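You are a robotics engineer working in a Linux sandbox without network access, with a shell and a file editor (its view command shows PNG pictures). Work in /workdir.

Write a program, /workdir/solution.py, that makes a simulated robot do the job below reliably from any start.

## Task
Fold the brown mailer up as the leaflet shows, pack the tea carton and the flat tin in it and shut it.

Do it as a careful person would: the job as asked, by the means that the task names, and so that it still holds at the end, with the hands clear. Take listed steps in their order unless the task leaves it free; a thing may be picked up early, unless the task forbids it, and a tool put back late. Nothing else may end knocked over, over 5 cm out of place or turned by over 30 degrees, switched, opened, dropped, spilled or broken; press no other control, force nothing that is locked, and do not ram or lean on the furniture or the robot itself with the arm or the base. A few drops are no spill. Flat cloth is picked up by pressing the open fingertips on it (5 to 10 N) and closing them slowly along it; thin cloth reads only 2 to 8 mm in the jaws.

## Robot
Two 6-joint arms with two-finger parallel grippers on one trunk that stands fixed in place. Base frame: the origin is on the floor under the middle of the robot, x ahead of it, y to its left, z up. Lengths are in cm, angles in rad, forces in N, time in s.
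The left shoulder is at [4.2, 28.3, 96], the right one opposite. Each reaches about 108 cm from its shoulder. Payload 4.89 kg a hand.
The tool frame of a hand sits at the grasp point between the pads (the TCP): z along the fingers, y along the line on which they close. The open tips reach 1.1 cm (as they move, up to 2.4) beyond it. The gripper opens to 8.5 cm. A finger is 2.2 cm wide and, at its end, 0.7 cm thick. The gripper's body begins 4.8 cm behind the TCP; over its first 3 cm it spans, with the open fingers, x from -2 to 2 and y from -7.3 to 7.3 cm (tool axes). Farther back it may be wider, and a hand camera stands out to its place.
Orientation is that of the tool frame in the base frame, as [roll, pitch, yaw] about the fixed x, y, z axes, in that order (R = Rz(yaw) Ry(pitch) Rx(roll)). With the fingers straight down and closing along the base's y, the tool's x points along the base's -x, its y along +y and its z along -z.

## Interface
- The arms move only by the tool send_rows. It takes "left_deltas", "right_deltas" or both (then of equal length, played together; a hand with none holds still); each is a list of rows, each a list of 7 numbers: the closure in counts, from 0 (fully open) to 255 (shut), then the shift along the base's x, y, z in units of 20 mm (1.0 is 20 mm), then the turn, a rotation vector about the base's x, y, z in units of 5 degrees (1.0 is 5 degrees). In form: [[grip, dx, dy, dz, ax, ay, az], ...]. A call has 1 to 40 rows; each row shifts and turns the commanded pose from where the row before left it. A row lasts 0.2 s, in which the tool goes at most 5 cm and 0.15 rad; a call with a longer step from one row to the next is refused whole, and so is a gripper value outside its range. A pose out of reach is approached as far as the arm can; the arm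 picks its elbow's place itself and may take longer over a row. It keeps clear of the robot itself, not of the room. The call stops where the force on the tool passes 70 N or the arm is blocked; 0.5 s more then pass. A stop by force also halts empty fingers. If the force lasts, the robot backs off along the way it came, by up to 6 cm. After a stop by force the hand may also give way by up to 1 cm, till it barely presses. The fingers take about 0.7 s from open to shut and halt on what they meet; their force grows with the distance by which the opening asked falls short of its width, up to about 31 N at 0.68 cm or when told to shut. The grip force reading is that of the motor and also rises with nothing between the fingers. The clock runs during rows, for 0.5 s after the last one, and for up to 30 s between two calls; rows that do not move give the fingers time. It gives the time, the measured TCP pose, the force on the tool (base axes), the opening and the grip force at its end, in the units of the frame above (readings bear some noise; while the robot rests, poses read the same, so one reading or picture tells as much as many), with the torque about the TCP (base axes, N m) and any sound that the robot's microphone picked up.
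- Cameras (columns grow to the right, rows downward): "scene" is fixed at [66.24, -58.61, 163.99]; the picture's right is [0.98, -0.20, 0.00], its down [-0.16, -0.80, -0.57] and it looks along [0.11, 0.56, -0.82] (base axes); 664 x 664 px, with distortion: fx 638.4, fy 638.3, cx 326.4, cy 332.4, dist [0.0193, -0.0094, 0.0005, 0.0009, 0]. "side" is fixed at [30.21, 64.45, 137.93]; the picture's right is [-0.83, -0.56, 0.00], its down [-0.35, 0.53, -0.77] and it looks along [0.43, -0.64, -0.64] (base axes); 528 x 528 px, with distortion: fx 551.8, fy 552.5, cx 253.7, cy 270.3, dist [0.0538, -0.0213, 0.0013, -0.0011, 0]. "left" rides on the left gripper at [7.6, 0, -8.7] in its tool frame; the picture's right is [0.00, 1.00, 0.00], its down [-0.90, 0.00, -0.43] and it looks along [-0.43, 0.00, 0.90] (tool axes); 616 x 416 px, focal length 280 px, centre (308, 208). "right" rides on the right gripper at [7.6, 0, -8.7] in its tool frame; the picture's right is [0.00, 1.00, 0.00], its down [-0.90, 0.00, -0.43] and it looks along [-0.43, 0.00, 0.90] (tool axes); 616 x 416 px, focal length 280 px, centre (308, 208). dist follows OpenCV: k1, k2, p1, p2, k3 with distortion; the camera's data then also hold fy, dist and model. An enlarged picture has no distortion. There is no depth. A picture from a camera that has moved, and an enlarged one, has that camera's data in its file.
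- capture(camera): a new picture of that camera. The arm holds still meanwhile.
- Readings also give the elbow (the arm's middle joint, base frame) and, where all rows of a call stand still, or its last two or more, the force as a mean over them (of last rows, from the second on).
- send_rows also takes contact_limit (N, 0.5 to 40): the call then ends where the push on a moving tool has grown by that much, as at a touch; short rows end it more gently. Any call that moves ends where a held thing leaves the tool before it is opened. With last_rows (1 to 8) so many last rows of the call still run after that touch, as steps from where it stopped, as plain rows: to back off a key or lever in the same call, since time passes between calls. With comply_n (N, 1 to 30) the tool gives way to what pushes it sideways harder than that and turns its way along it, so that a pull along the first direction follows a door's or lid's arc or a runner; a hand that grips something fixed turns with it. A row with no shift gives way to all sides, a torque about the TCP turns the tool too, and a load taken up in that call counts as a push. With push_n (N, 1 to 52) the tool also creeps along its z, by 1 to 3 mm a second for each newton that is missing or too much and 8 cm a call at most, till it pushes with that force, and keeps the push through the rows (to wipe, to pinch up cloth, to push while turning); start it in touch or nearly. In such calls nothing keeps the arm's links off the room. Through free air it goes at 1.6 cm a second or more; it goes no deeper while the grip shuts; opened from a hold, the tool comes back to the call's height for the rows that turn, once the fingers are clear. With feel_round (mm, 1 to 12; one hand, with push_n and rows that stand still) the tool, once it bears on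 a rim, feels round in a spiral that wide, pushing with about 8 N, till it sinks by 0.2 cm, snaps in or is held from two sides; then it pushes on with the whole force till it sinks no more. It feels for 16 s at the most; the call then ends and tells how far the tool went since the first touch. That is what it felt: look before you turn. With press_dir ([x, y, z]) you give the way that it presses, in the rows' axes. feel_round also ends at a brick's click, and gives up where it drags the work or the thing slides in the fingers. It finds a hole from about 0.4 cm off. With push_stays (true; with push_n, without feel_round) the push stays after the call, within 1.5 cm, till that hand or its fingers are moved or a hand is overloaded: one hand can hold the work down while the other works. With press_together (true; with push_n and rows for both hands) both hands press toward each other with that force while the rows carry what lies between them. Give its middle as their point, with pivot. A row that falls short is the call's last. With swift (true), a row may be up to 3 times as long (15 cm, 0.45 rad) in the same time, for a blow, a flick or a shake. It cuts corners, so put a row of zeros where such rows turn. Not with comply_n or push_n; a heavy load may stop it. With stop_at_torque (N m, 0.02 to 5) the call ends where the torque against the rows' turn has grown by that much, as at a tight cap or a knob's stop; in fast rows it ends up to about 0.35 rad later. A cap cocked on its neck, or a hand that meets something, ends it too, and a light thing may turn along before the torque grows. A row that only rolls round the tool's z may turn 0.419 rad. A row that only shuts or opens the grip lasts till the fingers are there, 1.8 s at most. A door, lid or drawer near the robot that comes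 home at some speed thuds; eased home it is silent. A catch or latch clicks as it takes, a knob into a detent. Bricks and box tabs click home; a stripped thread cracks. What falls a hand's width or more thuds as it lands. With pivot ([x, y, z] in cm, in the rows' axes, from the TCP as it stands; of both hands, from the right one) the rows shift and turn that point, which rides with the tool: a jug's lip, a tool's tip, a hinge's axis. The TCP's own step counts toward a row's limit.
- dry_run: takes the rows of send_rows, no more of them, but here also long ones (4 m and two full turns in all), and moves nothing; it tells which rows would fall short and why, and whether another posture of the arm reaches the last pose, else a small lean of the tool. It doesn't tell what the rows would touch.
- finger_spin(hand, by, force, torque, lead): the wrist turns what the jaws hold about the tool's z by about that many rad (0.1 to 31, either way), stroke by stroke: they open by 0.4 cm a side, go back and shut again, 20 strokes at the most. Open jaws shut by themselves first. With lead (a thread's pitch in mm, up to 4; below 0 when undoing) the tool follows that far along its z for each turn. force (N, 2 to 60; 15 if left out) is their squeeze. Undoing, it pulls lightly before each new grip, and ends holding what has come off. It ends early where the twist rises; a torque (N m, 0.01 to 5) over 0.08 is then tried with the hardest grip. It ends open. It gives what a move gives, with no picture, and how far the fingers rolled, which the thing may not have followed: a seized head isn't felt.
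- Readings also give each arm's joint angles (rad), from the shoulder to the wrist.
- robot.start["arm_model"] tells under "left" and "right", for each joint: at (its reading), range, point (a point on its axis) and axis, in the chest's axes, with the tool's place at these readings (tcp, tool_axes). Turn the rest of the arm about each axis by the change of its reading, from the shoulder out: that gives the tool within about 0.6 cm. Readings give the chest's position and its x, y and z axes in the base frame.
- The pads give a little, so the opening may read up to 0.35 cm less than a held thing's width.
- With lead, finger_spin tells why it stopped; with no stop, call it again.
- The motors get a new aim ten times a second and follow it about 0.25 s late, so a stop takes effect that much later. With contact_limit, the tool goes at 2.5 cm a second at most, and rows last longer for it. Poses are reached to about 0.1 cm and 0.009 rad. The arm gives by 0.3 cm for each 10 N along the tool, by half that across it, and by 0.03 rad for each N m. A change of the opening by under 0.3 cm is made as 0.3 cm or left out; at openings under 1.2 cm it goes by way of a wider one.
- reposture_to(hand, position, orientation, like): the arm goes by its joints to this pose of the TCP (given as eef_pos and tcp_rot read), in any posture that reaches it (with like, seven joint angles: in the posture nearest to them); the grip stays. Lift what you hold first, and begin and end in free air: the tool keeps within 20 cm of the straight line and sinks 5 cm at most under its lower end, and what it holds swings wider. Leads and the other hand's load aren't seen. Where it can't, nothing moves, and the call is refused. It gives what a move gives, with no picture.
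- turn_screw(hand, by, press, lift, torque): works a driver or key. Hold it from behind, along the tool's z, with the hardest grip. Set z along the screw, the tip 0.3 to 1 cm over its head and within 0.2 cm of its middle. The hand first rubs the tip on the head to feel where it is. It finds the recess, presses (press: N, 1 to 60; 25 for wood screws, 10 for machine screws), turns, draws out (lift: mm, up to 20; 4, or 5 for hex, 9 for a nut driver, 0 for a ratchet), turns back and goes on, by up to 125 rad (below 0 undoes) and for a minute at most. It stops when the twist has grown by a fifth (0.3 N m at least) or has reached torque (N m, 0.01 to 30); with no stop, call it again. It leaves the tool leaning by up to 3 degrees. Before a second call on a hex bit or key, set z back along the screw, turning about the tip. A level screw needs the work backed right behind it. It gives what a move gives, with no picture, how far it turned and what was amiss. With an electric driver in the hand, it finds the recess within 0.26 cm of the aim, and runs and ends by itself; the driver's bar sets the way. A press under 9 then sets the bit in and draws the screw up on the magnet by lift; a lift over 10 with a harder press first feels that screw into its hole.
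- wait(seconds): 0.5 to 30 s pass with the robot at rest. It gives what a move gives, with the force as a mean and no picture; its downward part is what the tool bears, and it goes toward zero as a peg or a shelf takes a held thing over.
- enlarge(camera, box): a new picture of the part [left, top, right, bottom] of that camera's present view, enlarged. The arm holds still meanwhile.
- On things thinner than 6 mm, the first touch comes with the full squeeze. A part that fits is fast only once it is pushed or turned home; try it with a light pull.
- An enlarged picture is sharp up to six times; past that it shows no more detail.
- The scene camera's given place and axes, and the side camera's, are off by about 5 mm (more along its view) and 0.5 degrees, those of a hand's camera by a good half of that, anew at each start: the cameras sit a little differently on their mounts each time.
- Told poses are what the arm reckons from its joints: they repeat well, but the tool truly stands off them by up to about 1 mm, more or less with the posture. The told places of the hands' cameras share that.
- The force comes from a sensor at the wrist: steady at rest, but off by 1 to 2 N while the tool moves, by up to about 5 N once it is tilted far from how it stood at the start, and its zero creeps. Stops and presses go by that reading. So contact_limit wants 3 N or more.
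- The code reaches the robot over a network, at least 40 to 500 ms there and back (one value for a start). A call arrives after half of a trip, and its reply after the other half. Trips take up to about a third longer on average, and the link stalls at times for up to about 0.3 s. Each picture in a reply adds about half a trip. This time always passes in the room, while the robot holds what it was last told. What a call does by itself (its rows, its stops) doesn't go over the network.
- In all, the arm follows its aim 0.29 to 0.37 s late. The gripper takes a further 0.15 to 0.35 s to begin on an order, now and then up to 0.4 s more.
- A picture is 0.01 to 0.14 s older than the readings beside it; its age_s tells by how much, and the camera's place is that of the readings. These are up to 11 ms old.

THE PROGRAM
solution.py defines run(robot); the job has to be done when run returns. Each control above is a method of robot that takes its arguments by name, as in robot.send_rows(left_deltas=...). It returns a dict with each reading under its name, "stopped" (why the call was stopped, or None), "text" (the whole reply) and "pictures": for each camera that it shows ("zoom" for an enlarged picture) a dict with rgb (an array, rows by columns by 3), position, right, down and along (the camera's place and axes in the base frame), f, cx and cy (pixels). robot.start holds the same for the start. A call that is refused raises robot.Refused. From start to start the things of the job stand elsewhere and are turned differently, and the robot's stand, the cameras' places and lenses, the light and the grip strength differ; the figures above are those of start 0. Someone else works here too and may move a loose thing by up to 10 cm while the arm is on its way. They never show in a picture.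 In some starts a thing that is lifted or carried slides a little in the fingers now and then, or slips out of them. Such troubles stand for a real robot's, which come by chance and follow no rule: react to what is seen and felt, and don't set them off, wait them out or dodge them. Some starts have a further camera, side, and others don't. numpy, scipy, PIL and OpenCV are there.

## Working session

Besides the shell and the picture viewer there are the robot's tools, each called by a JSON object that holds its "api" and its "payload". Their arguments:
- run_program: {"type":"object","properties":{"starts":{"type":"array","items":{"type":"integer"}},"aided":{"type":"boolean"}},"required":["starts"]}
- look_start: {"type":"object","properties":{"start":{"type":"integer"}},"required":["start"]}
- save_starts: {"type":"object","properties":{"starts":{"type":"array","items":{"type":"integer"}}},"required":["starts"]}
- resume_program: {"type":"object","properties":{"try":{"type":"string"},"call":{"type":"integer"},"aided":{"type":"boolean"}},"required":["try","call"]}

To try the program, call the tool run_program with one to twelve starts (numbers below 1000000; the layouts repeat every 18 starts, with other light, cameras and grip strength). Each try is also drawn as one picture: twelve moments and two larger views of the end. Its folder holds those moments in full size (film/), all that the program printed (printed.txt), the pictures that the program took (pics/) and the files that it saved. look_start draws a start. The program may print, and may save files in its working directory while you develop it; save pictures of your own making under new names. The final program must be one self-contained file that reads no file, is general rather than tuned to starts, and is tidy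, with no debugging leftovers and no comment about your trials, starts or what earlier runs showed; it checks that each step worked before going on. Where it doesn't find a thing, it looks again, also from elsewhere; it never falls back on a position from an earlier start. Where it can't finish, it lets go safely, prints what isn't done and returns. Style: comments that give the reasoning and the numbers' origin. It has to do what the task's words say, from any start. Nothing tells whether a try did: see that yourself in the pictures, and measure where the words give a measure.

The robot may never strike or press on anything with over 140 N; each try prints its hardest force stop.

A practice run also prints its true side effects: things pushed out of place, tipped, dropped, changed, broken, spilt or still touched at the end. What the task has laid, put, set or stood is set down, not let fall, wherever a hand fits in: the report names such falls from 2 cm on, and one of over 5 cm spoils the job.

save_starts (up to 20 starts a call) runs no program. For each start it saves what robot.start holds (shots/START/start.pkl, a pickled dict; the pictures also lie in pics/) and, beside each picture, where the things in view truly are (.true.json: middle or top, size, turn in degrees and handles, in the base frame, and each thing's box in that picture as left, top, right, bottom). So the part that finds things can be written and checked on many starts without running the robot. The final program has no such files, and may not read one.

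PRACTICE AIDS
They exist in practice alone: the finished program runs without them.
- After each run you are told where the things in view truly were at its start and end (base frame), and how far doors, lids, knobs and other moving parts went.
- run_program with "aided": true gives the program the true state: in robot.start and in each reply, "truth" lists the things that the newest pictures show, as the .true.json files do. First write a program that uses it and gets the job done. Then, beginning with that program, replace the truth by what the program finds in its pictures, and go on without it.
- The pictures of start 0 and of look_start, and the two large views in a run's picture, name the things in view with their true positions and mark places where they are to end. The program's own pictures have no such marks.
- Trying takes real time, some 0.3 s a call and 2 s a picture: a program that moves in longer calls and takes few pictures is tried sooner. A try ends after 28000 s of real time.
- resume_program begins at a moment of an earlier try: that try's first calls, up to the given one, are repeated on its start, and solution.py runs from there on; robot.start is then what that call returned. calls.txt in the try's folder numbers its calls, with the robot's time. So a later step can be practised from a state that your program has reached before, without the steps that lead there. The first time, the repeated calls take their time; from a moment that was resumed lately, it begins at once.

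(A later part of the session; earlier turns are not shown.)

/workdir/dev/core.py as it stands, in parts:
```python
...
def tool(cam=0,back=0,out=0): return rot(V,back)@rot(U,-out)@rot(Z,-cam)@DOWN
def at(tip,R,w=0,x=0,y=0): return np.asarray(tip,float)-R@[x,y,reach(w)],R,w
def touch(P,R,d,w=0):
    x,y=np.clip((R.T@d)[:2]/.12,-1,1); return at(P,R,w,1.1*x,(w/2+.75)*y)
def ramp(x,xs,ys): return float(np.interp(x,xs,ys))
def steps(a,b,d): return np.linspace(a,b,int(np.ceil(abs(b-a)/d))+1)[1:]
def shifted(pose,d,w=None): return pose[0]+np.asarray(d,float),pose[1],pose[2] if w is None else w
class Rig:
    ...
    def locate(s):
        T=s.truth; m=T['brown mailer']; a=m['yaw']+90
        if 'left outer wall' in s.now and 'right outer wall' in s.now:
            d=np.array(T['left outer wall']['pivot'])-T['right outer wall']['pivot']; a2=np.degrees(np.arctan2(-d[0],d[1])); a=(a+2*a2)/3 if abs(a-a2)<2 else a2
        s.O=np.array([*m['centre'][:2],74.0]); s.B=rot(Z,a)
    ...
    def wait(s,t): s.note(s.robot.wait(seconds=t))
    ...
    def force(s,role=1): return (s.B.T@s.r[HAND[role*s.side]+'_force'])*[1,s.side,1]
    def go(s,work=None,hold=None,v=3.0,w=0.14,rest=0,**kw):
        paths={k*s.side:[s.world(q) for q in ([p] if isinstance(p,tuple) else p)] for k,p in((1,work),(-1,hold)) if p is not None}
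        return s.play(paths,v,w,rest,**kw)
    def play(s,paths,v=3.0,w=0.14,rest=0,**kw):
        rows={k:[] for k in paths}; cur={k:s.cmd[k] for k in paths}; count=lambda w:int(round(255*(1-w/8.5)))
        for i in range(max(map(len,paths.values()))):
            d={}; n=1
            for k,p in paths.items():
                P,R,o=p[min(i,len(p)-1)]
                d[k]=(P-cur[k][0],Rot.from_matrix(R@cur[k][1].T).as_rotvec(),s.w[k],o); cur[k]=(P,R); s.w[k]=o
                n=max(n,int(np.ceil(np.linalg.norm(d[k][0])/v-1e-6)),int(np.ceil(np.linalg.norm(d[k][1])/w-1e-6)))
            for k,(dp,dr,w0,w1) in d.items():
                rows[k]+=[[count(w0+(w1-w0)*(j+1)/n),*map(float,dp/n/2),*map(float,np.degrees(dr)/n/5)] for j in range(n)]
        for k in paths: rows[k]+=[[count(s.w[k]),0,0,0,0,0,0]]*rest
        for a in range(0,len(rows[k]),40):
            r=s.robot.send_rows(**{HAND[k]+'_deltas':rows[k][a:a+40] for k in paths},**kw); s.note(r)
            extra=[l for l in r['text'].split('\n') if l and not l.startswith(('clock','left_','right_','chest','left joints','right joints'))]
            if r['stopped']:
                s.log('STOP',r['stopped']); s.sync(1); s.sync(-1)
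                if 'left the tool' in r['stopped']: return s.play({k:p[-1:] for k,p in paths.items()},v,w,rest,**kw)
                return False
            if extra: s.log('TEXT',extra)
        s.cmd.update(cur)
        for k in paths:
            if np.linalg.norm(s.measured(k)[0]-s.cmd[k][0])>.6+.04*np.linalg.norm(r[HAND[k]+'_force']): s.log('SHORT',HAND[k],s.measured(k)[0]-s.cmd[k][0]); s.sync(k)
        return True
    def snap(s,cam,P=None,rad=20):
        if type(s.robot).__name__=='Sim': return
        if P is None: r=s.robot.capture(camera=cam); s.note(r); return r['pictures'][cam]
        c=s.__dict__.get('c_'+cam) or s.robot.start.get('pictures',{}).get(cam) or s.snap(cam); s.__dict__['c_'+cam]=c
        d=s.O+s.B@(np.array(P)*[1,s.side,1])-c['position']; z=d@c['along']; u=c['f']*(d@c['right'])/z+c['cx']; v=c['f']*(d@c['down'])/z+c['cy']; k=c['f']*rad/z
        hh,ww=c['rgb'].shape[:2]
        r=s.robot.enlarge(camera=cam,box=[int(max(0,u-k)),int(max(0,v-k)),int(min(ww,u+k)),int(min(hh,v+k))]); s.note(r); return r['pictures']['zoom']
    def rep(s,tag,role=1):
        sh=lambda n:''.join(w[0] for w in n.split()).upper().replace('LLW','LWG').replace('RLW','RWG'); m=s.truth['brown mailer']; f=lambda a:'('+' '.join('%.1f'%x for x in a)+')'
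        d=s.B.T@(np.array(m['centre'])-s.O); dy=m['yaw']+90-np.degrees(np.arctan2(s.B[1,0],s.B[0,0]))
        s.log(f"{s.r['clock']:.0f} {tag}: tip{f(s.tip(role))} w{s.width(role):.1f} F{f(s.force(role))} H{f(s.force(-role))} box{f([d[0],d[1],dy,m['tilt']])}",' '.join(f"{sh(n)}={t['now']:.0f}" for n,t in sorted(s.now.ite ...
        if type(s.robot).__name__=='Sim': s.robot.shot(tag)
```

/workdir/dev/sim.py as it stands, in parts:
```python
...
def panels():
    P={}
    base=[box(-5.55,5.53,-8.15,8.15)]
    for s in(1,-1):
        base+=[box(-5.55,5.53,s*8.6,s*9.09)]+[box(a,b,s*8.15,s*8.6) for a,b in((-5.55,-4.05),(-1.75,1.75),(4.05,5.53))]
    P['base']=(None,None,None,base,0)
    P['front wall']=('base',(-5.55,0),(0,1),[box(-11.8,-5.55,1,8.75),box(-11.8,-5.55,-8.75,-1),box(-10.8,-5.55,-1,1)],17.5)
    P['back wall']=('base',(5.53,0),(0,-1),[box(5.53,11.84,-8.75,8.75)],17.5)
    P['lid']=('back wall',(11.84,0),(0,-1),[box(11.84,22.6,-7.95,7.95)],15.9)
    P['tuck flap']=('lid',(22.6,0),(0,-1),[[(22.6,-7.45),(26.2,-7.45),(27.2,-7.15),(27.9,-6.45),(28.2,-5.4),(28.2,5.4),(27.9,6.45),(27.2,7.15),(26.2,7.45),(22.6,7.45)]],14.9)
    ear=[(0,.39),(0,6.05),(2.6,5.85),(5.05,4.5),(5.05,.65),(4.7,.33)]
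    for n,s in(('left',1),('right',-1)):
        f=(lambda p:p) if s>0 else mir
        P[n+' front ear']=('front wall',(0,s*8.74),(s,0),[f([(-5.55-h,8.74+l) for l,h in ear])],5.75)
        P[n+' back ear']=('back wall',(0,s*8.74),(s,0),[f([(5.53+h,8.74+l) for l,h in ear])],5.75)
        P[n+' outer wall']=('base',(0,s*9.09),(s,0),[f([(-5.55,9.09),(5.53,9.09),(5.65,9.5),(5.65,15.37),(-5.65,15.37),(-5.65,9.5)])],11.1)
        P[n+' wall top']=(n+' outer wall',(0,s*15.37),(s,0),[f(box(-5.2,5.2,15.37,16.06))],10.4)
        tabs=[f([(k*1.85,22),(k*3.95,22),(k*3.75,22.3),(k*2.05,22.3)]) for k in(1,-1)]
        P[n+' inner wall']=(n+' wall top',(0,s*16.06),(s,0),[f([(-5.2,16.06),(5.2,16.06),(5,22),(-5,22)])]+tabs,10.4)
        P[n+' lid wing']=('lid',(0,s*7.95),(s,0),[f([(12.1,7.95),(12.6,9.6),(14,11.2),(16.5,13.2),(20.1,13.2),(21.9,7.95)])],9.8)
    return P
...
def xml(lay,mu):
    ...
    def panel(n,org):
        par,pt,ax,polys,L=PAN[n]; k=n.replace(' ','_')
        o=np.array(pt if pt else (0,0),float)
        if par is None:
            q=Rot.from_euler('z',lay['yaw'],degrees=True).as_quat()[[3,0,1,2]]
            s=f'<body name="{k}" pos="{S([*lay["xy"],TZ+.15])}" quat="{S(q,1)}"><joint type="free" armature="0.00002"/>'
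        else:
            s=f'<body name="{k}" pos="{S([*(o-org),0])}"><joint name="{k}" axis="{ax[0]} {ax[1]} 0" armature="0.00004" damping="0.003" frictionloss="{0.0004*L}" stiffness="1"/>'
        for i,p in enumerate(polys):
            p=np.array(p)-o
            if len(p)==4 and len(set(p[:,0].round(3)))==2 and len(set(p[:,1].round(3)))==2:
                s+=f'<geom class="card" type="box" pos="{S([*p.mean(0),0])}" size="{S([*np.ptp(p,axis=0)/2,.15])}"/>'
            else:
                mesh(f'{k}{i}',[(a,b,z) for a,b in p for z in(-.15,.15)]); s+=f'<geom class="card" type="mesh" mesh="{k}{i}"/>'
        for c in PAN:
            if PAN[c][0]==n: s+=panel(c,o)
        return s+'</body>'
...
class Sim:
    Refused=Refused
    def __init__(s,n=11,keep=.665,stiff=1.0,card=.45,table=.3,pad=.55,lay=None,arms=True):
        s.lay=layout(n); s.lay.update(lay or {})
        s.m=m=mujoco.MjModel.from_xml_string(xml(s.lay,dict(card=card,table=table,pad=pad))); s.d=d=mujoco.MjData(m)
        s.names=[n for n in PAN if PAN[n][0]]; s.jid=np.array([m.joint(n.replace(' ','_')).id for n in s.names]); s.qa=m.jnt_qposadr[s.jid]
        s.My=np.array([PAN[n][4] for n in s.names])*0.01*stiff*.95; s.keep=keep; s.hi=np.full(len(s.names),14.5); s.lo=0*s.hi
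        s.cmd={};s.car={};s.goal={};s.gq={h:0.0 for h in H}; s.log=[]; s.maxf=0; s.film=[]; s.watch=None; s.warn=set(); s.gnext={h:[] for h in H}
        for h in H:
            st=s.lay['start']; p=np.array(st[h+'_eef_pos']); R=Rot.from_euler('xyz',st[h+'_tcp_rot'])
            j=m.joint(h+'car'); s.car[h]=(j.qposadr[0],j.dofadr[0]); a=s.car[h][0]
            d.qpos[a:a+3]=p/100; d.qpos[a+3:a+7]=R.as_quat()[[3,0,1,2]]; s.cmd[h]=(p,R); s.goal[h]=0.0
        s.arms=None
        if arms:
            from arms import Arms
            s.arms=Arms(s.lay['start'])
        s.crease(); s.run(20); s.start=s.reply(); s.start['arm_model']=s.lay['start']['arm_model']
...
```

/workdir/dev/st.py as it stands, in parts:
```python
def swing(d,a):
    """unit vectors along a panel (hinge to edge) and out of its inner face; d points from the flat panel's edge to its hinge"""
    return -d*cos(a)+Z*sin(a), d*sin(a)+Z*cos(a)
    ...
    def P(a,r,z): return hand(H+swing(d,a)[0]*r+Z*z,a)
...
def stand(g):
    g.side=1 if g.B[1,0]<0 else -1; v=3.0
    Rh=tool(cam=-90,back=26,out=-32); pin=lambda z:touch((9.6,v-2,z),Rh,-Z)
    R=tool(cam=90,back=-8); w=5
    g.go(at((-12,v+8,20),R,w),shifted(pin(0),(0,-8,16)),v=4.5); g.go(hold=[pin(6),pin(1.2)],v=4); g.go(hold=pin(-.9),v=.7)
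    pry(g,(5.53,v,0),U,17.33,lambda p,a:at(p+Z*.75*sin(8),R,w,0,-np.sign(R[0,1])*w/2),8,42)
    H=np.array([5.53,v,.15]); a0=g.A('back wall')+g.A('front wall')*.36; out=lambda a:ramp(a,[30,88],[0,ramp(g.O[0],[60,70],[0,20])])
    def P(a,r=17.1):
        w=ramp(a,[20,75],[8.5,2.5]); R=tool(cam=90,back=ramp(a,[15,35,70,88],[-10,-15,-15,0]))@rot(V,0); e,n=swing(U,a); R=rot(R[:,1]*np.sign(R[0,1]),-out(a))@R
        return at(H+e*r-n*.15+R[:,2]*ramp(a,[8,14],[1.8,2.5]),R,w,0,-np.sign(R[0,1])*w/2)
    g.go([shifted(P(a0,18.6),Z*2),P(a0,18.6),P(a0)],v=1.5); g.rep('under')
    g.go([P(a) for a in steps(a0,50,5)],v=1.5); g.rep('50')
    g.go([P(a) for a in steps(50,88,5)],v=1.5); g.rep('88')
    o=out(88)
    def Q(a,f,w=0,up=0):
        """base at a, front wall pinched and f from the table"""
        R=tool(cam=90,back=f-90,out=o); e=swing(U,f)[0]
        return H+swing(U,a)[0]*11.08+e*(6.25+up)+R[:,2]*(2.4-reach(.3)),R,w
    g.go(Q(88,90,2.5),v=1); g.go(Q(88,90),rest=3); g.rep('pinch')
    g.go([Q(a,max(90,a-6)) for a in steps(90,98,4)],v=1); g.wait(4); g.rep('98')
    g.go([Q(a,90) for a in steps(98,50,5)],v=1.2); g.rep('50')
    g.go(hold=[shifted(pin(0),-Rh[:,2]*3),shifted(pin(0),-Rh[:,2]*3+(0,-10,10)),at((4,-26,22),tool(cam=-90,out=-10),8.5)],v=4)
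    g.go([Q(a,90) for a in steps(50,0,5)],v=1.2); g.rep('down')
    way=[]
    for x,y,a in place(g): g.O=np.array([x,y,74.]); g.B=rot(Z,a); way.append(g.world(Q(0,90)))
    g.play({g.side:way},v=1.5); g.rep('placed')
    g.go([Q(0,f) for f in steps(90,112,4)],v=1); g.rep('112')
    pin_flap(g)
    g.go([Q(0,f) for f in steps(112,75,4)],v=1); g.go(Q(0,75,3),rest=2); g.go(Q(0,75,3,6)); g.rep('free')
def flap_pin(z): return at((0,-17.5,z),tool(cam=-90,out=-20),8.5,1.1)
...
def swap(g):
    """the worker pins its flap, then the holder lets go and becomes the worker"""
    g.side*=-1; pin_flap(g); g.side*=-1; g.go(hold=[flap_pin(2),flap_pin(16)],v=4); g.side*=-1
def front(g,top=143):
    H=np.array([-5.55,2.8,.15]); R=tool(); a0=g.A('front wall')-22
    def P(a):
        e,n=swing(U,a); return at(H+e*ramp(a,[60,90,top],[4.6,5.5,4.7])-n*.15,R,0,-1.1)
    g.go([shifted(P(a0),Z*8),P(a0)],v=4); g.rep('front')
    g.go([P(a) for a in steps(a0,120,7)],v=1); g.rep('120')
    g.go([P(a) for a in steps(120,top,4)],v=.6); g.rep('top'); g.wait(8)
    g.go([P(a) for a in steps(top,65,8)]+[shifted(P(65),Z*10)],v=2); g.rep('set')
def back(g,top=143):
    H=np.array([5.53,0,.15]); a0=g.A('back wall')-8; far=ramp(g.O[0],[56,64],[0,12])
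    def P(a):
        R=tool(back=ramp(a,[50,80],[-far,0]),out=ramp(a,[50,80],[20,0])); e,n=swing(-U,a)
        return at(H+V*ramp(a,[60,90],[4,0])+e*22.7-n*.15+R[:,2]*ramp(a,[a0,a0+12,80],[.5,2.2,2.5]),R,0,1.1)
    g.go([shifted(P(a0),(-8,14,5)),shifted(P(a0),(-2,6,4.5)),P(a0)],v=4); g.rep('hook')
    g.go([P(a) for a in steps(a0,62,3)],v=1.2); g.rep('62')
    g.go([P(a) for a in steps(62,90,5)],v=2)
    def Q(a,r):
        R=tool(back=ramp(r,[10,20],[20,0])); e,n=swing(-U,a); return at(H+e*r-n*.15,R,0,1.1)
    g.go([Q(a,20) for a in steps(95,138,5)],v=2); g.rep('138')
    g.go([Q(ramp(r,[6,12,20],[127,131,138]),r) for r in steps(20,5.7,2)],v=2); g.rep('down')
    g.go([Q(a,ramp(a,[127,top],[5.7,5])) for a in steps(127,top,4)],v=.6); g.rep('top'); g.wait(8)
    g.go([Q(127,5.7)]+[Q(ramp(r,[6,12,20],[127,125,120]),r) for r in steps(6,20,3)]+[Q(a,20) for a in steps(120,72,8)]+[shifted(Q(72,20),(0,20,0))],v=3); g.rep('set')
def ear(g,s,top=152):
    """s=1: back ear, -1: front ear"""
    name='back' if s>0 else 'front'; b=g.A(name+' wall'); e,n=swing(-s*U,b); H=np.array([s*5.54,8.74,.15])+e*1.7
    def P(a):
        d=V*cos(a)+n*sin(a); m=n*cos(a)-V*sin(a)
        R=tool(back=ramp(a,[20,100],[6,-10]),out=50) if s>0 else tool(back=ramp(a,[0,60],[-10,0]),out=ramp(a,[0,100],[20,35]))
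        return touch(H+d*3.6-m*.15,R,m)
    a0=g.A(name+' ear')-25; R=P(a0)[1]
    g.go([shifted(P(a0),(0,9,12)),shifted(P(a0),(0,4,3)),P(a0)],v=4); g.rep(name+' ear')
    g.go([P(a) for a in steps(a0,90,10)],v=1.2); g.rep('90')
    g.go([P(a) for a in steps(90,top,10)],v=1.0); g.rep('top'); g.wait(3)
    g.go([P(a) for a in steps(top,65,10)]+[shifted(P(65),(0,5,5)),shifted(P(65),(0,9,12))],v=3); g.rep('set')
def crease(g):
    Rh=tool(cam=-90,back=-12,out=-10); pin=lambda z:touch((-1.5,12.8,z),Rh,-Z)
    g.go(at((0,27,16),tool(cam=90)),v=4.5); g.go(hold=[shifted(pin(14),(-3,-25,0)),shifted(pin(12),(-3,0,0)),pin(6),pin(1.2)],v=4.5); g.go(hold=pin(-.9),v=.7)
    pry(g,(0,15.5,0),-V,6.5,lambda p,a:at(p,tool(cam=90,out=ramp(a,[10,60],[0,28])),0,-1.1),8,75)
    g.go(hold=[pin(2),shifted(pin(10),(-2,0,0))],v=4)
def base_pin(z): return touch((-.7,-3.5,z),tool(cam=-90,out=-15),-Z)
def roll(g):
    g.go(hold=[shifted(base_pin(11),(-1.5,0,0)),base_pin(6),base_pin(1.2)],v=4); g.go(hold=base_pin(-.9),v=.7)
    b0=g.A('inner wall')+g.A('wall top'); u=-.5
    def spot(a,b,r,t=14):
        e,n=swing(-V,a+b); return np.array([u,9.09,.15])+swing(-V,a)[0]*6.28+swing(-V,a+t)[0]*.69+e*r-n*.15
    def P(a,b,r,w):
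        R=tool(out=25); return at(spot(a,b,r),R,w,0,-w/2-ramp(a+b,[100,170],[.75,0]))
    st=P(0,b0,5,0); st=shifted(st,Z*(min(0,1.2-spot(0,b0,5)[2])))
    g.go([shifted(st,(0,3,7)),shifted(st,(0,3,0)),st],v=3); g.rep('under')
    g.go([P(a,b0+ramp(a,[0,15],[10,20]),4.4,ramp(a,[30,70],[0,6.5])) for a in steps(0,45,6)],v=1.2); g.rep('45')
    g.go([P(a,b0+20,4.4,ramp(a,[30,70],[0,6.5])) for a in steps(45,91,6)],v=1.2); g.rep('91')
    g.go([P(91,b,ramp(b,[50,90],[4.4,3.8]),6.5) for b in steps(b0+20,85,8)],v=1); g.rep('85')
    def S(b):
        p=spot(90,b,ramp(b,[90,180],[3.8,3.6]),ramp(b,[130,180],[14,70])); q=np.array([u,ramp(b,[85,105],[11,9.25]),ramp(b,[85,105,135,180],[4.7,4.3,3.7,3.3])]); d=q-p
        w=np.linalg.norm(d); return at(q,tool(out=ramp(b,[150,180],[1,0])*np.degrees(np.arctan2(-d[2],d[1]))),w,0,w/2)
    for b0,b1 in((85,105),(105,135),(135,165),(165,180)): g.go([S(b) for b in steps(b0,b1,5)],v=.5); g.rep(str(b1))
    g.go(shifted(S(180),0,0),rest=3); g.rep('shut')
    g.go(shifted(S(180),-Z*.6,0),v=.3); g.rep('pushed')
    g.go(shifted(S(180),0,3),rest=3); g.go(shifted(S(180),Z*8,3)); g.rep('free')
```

```bash
cd /workdir/dev; python - <<'E'
s=open('core.py').read()
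s=s.replace("('clock','left_'","('clock','stops so far','left_'")
s=s.replace("    def snap(","""    def park(s,role=-1,w=8.5):
        k=role*s.side; M=np.diag([1,k,1]); return s.play({k:[(np.array([np.clip(s.O[0]+4,48,60),k*31,97]),M@tool(cam=90,out=5)@M,w)]},v=4.5)
    def snap(""")
open('core.py','w').write(s)
s=open('sim.py').read()
s=s.replace('frictionloss="{0.0004*L}"','frictionloss="{0.00075*L}"').replace('keep=.665','keep=.64').replace("*0.01*stiff*.95","*0.01*stiff*.92")
s=s.replace("[(0,.39),(0,6.05),(2.6,5.85),(5.05,4.5),(5.05,.65),(4.7,.33)]","[(0,.43),(0,6.05),(2.6,5.85),(5.05,4.5),(5.05,.65),(4.7,.33)]")
open('sim.py','w').write(s)
s=open('st.py').read()
s=s.replace("shifted(pin(0),-Rh[:,2]*3+(0,-10,10)),at((4,-26,22),tool(cam=-90,out=-10),8.5)],v=4)","shifted(pin(0),-Rh[:,2]*3+(0,-6,10))],v=4); g.park()")
s=s.replace("def front(g,top=143):","""def press(g,P,a,N=24,most=162):
    f0=g.force(); g.go([P(b) for b in steps(a,148,4)],v=.6); a=148
    while a<most and (f:=np.linalg.norm(g.force()-f0))<N-4: b=min(most,a+np.clip((N-f)*.8,2,8)); g.go([P(c) for c in steps(a,b,3)],v=.4); a=b
    g.rep(f'top {a:.0f}'); g.wait(8); return a
def front(g,top=162):""").replace("def back(g,top=143):","def back(g,top=162):")
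s=s.replace("[60,90,top],[4.6,5.5,4.7]","[60,90,125,top],[4.6,5.7,5.7,5.0]").replace("    g.go([P(a) for a in steps(120,top,4)],v=.6); g.rep('top'); g.wait(8)\n","    top=press(g,P,120)\n")
s=s.replace("    g.go([Q(a,ramp(a,[127,top],[5.7,5])) for a in steps(127,top,4)],v=.6); g.rep('top'); g.wait(8)\n","    press(g,lambda a:Q(a,ramp(a,[127,top],[5.7,5])),127)\n")
s=s.replace("    g.go([P(a) for a in steps(top,65,10)]+[shifted(P(65),(0,5,5)),shifted(P(65),(0,9,12))],v=3); g.rep('set')",
"""    g.go([P(a) for a in steps(top,65,10)]+[shifted(P(65),(0,3,2))],v=3)
    if last:
        R=P(0)[1]; W=lambda a:touch(np.array([s*5.54,7.5,.15])+swing(-s*U,a)[0]*3.5-swing(-s*U,a)[1]*.15,R,-s*U)
        g.go([shifted(W(62),(0,6,1)),W(62),W(84)],v=3); g.go(W(95),v=.4); g.rep('wall'); g.go([W(62),shifted(W(62),(0,6,3)),shifted(W(62),(0,10,10))],v=3)
    else: g.go(shifted(P(65),(0,9,12)),v=4)
    g.rep('set')""").replace("def ear(g,s,top=152):","def ear(g,s,last=False,top=152):")
a=s.index("    def P(a,b,r,w):"); b=s.index("    g.go(shifted(S(180),0,0),rest=3)")
s=s[:a]+'''    def P(a,b,r,w):
        R=tool(out=ramp(a,[10,45],[25,40])); return at(spot(a,b,r,.7*b),R,w,0,-w/2-.75)
    st=P(0,b0,5,0); st=shifted(st,Z*(min(0,1.5-spot(0,b0,5)[2])))
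    g.go([shifted(st,(0,3,7)),shifted(st,(0,3,0)),st],v=3); g.rep('under')
    g.go([P(a,ramp(a,[0,15,80],[b0+10,60,68]),4.4,ramp(a,[25,55],[0,5.5])) for a in steps(0,75,6)],v=1.2); g.rep('75')
    def S(b,a=90):
        p=spot(a,b,ramp(b,[62,90,180],[4.2,3.9,3.6]),ramp(b,[62,100,130,180],[45,72,80,80])); e,n=swing(-V,a); q=np.array([u,9.09,.15])+e*ramp(b,[62,100,135,180],[5.2,4.7,3.8,3.2])-n*.15; d=q-p
        w=np.linalg.norm(d); return at(q,tool(out=ramp(b,[150,180],[1,0])*np.degrees(np.arctan2(-d[2],d[1]))),w,0,w/2)
    g.go([S(64,a) for a in(83,87,91)],v=.6); g.rep('91')
    for b0,b1 in((64,90),(90,110),(110,135),(135,165),(165,180)): g.go([S(b,91) for b in steps(b0,b1,5)],v=.5); g.rep(str(b1))
'''+s[b:]
s=s.replace(",8,75)",",8,70)")
open('st.py','w').write(s)
E
F='s/ H\([^)]*\)//; s/ (R|L)(BE|FE)=8[0-9]//g; s/box\([^)]*\)//'
python go.py st.py 'stand(g)' n=16 to=a16 | tail -2; python go.py st.py 'front(g); swap(g); back(g); ear(g,1); ear(g,-1); swap(g); ear(g,1,1); ear(g,-1,1); g.go(hold=flap_pin(14))' n=16 from=a16 to=b16 | grep "top\|set\|wall\|ARMS" | sed -E "$F";  python go.py st.py 'crease(g); roll(g)' n=16 from=b16 to=c16 view='0,5,12,(0,9,7)' cols=7 px=250 | sed -E "$F"
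```

```text
50 free: tip(-8.1 3.0 9.7) w2.9 F(0.0 0.0 -0.0) H(0.4 2.4 37.6) box(0.0 -0.1 0.0 0.0) BW=46 FW=63
real 17 s, sim 50 s, max force 39
60 top 156: tip(-2.2 2.8 3.3) w0.0 F(-6.5 1.3 30.3)  BW=46 FW=145 LFE=-3 RFE=-3
65 set: tip(-8.8 2.8 14.4) w0.0 F(0.0 0.0 -0.0)  BW=44 FW=87
87 top 156: tip(2.3 0.1 3.0) w0.0 F(10.6 -0.3 37.0)  BW=145 FW=86 LBE=-3 L=2 RBE=-3
93 set: tip(13.0 20.1 19.1) w0.0 F(0.0 -0.0 -0.0)  BW=82 FW=84
101 top: tip(3.0 6.2 1.5) w0.0 F(-0.9 1.2 0.7)  BW=80 FW=83 RBE=149
107 set: tip(3.8 20.0 13.7) w0.0 F(0.0 -0.0 -0.0)  BW=80 FW=84
114 top: tip(-2.8 6.4 1.6) w0.0 F(1.1 1.3 0.9)  BW=82 FW=81 RFE=152
119 set: tip(-3.6 20.2 13.8) w0.0 F(0.0 -0.0 -0.0)  BW=83 FW=80
135 top: tip(2.9 6.1 1.3) w0.0 F(-1.0 1.1 0.8)  BW=84 FW=81 LBE=148
141 wall: tip(6.6 7.2 3.9) w0.0 F(3.7 1.6 0.2)  BW=92 FW=80 LWG=7
143 set: tip(8.4 17.2 13.4) w0.0 F(0.0 0.0 -0.0)  BW=84 FW=79
151 top: tip(-3.0 6.3 1.8) w0.0 F(1.1 1.1 0.8)  BW=76 FW=83 LFE=152
158 wall: tip(-6.6 7.2 3.6) w0.0 F(-2.8 1.1 0.1)  BW=76 FW=92 LFE=90
160 set: tip(-8.4 17.2 13.1) w0.0 F(0.0 0.0 -0.0)  BW=76 FW=88 LFE=90
  !! ARMS t=171.0 ('near cam cam', np.float64(1.5))
172 pry fz=6.4 z=-0.00 k=0.36: tip(0.0 23.0 0.0) w0.0 F(0.5 10.0 0.1)  BW=82 FW=85 LFE=90
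177    top: tip(-0.0 18.6 5.2) w0.0 F(-0.4 1.7 -0.3)  BW=83 FW=84 LFE=90 LIW=13 LWT=57
180    set: tip(0.0 23.5 3.8) w0.0 F(0.0 0.0 -0.0)  BW=82 FW=84 LFE=90 LIW=3 LWT=27
188 under: tip(-0.5 21.5 1.5) w0.0 F(0.2 12.3 6.3)  BW=78 FW=84 LIW=3 LWT=26
192 75: tip(-0.5 9.7 7.4) w5.4 F(-1.0 1.0 1.9)  BW=79 FW=84 LIW=13 LOW=70 LWT=58
194 91: tip(-0.5 7.0 7.1) w5.5 F(-0.7 1.2 1.3)  BW=79 FW=84 LBE=91 LFE=90 LIW=11 LOW=91 LWT=51
195 90: tip(-0.5 6.8 6.0) w5.0 F(-0.2 0.2 3.4)  BW=79 FW=84 LFE=90 LIW=16 LOW=89 LWT=74
197 110: tip(-0.5 6.9 5.1) w4.5 F(-0.0 0.8 3.9)  BW=79 FW=84 LFE=90 LIW=36 LOW=89 LWT=75
  !! ARMS t=196.7 ('near link cam', np.float64(1.5))
  !! ARMS t=197.3 ('near fb cam', np.float64(1.3))
198 135: tip(-0.5 7.4 4.0) w3.5 F(0.1 0.5 3.4)  BW=79 FW=84 LFE=90 LIW=61 LOW=89 LWT=75
200 165: tip(-0.5 8.3 3.5) w1.9 F(0.1 3.3 3.6)  BW=79 FW=84 LBE=94 LFE=94 LIW=97 LOW=91 LWT=71
201 180: tip(-0.5 8.6 3.4) w1.0 F(0.0 -2.7 1.3)  BW=80 FW=84 LBE=90 LIW=112 LOW=90 LWT=68
202 shut: tip(-0.5 8.6 3.4) w0.9 F(0.2 -4.6 1.8)  BW=80 FW=84 LIW=112 LOW=90 LWT=68
203 pushed: tip(-0.5 8.6 3.4) w0.9 F(0.6 -4.7 21.6)  BW=80 FW=84 LBE=90 LIW=112 LOW=90 LWT=68
206 free: tip(-0.5 8.7 11.4) w2.9 F(0.0 0.0 -0.0)  BW=80 FW=84 LIW=63 LOW=49 LWT=40
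real 18 s, sim 206 s, max force 40
```

View /workdir/dev/out/a.png

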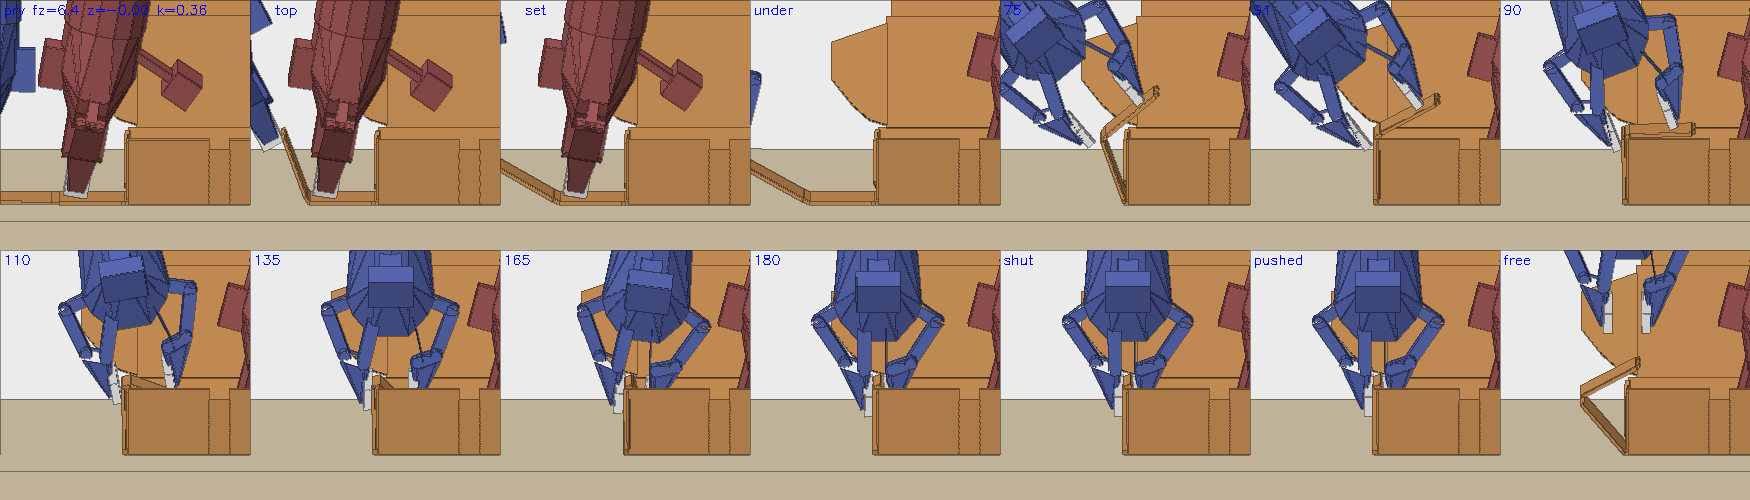

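```bash
cd /workdir/dev; python - <<'E'
s=open('st.py').read()
s=s.replace("touch((-.7,-3.5,z),tool(cam=-90,out=-15),-Z)","touch((-.8,-3.6,z),tool(cam=-50,out=-12),-Z)")
a=s.index("    st=P(0,b0,5,0)"); b=s.index("    def S(b,a=90)")
s=s[:a]+'''    R=tool(out=28); st=at(spot(0,b0,5.95,.7*b0)+R[:,2]*1.7,R,0,0,-1.35)
    g.go([shifted(st,(0,2,7)),shifted(st,(0,1.5,0)),st],v=3); g.rep('under')
    g.go([P(a,ramp(a,[0,15,80],[b0+10,60,68]),ramp(a,[4,20],[5.0,4.4]),ramp(a,[25,55],[0,5.5])) for a in steps(0,75,6)],v=1.2); g.rep('75')
'''+s[b:]
s=s.replace("R=tool(out=ramp(a,[10,45],[25,40]))","R=tool(out=ramp(a,[5,30],[28,40]))")
s=s.replace("""    g.go(shifted(S(180),0,0),rest=3); g.rep('shut')
    g.go(shifted(S(180),-Z*.6,0),v=.3); g.rep('pushed')
    g.go(shifted(S(180),0,3),rest=3)""","""    g.go(shifted(S(180),-Z*.5),v=.3); g.rep('slid')
    g.go(shifted(S(180),-Z*.5,0),rest=3); g.rep('shut')
    g.go(shifted(S(180),-Z*1.2,0),v=.3); g.rep('pushed')
    g.go(shifted(S(180),-Z*1.2,3),rest=3); g.rep('opened')""")
s=s.replace("W=lambda a:touch(np.array([s*5.54,7.5,.15])+swing(-s*U,a)[0]*3.5","W=lambda a:touch(np.array([s*5.54,8.2,.15])+swing(-s*U,a)[0]*3.5").replace("R=P(0)[1]; W=","R=tool(back=12*s,out=50 if s>0 else 20); W=").replace("g.go(W(95),v=.4)","g.go(W(94),v=.4); g.go(W(78),v=.4)")
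open('st.py','w').write(s)
E
F='s/ H\([^)]*\)//; s/ (R|L)(BE|FE)=8[0-9]//g; s/box\([^)]*\)//'
python go.py st.py 'front(g); swap(g); back(g); ear(g,1); ear(g,-1); swap(g); ear(g,1,1); ear(g,-1,1); g.go(hold=flap_pin(14))' n=16 from=a16 to=b16 | tail -7 | sed -E "$F";  python go.py st.py 'crease(g); roll(g)' n=16 from=b16 to=c16 con=1 | sed -E "$F; s/base-right.p: [0-9.]*,? ?//g" | grep -v "{}" | tail -22 | cut -c1-200
cat > m1.py <<'E'
def run(robot):
    g=Rig(robot)
    stand(g); g.locate(); front(g); swap(g); g.locate(); back(g); g.locate(); ear(g,1); ear(g,-1); swap(g); g.locate(); ear(g,1,1); ear(g,-1,1)
    g.go(hold=flap_pin(14)); g.locate(); g.snap('scene',(0,0,4),22); crease(g); g.locate(); roll(g); g.snap('scene',(0,0,4),22)
E
cat core.py st.py m1.py > ../solution.py
```

```text
144 set: tip(8.5 17.7 13.5) w0.0 F(0.0 0.0 -0.0)  BW=86 FW=79
147 front ear: tip(-8.7 11.2 1.6) w0.0 F(0.0 0.0 -0.0)  BW=84 FW=79
150 90: tip(-2.3 9.6 2.1) w0.0 F(-0.7 1.4 -0.2)  BW=82 FW=88
152 top: tip(-2.9 6.3 1.8) w0.0 F(1.1 1.1 0.8)  BW=81 FW=83 LFE=153
160 wall: tip(-7.5 7.8 3.5) w0.0 F(0.0 0.0 -0.0)  BW=80 FW=88 LFE=91
162 set: tip(-8.4 17.8 13.1) w0.0 F(0.0 0.0 -0.0)  BW=80 FW=88 LFE=91
real 47 s, sim 163 s, max force 40
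199 110: tip(-0.5 6.9 5.1) w4.5 F(-0.2 0.5 3.0)  BW=86 FW=85 LBE=90 LFE=90 LIW=14 LOW=90 LWT=93
      {leftap-left_outer_wall: 1.5}
  !! ARMS t=199.7 ('near link cam', np.float64(1.3))
201 135: tip(-0.5 7.4 4.1) w3.5 F(-0.4 0.7 4.3)  BW=86 FW=85 LIW=34 LOW=90 LWT=98
      {left_wall_top-left_front_ear: 8.1, leftap-left_outer_wall: 2.8}
  !! ARMS t=200.8 ('near link w3', np.float64(1.4))
  !! ARMS t=200.8 ('near fb cam', np.float64(1.4))
203 165: tip(-0.5 8.3 3.6) w2.0 F(0.0 4.9 6.3)  BW=86 FW=85 LBE=94 LFE=93 LIW=68 LOW=91 LWT=96
      {base-left_inner_wall: 5.1, left_front_ear-left_outer_wall: 1.0, left_wall_top-left_front_ear: 0.7, left_back_ear-left_outer_wall: 5.1, leftap-left_outer_wall: 12.9}
204 180: tip(-0.5 8.6 3.6) w1.2 F(0.1 -2.2 7.5)  BW=86 FW=85 LIW=93 LOW=89 LWT=83
      {base-left_inner_wall: 9.8, left_front_ear-left_outer_wall: 0.5, left_front_ear-left_inner_wall: 1.6, left_back_ear-left_outer_wall: 0.6, left_back_ear-left_inner_wall: 2.3, leftap-left_outer_wa
205 slid: tip(-0.5 8.6 3.2) w1.2 F(0.2 -4.4 12.9)  BW=86 FW=85 LIW=94 LOW=89 LWT=83
      {base-left_inner_wall: 15.4, left_front_ear-left_outer_wall: 0.4, left_front_ear-left_inner_wall: 1.7, left_back_ear-left_outer_wall: 0.6, left_back_ear-left_inner_wall: 2.5, leftap-left_outer_w
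206 shut: tip(-0.5 8.7 3.2) w0.9 F(0.2 -0.4 12.6)  BW=86 FW=85 LIW=99 LOW=90 LWT=82
      {base-left_inner_wall: 23.5, left_front_ear-left_outer_wall: 1.5, left_front_ear-left_inner_wall: 11.2, left_back_ear-left_outer_wall: 1.7, left_back_ear-left_inner_wall: 14.0, leftap-left_outer
207 pushed: tip(-0.5 8.7 3.1) w0.9 F(0.6 -0.5 32.2)  BW=86 FW=84 LIW=99 LOW=90 LWT=82
      {base-left_inner_wall: 13.3, left_front_ear-left_outer_wall: 1.4, left_front_ear-left_inner_wall: 10.2, left_back_ear-left_outer_wall: 1.6, left_back_ear-left_inner_wall: 12.6, leftap-left_outer
208 opened: tip(-0.5 8.7 2.2) w2.9 F(0.0 0.0 -0.0)  BW=86 FW=84 LIW=92 LOW=89 LWT=87
      {left_front_ear-left_inner_wall: 0.5, left_back_ear-left_inner_wall: 1.0}
210 free: tip(-0.5 8.7 11.4) w2.9 F(0.0 0.0 -0.0)  BW=86 FW=84 LIW=92 LOW=89 LWT=87
      {base-left_inner_wall: 1.3, left_front_ear-left_inner_wall: 0.7, left_back_ear-left_outer_wall: 0.3, left_back_ear-left_inner_wall: 1.3}
real 19 s, sim 210 s, max force 38
```

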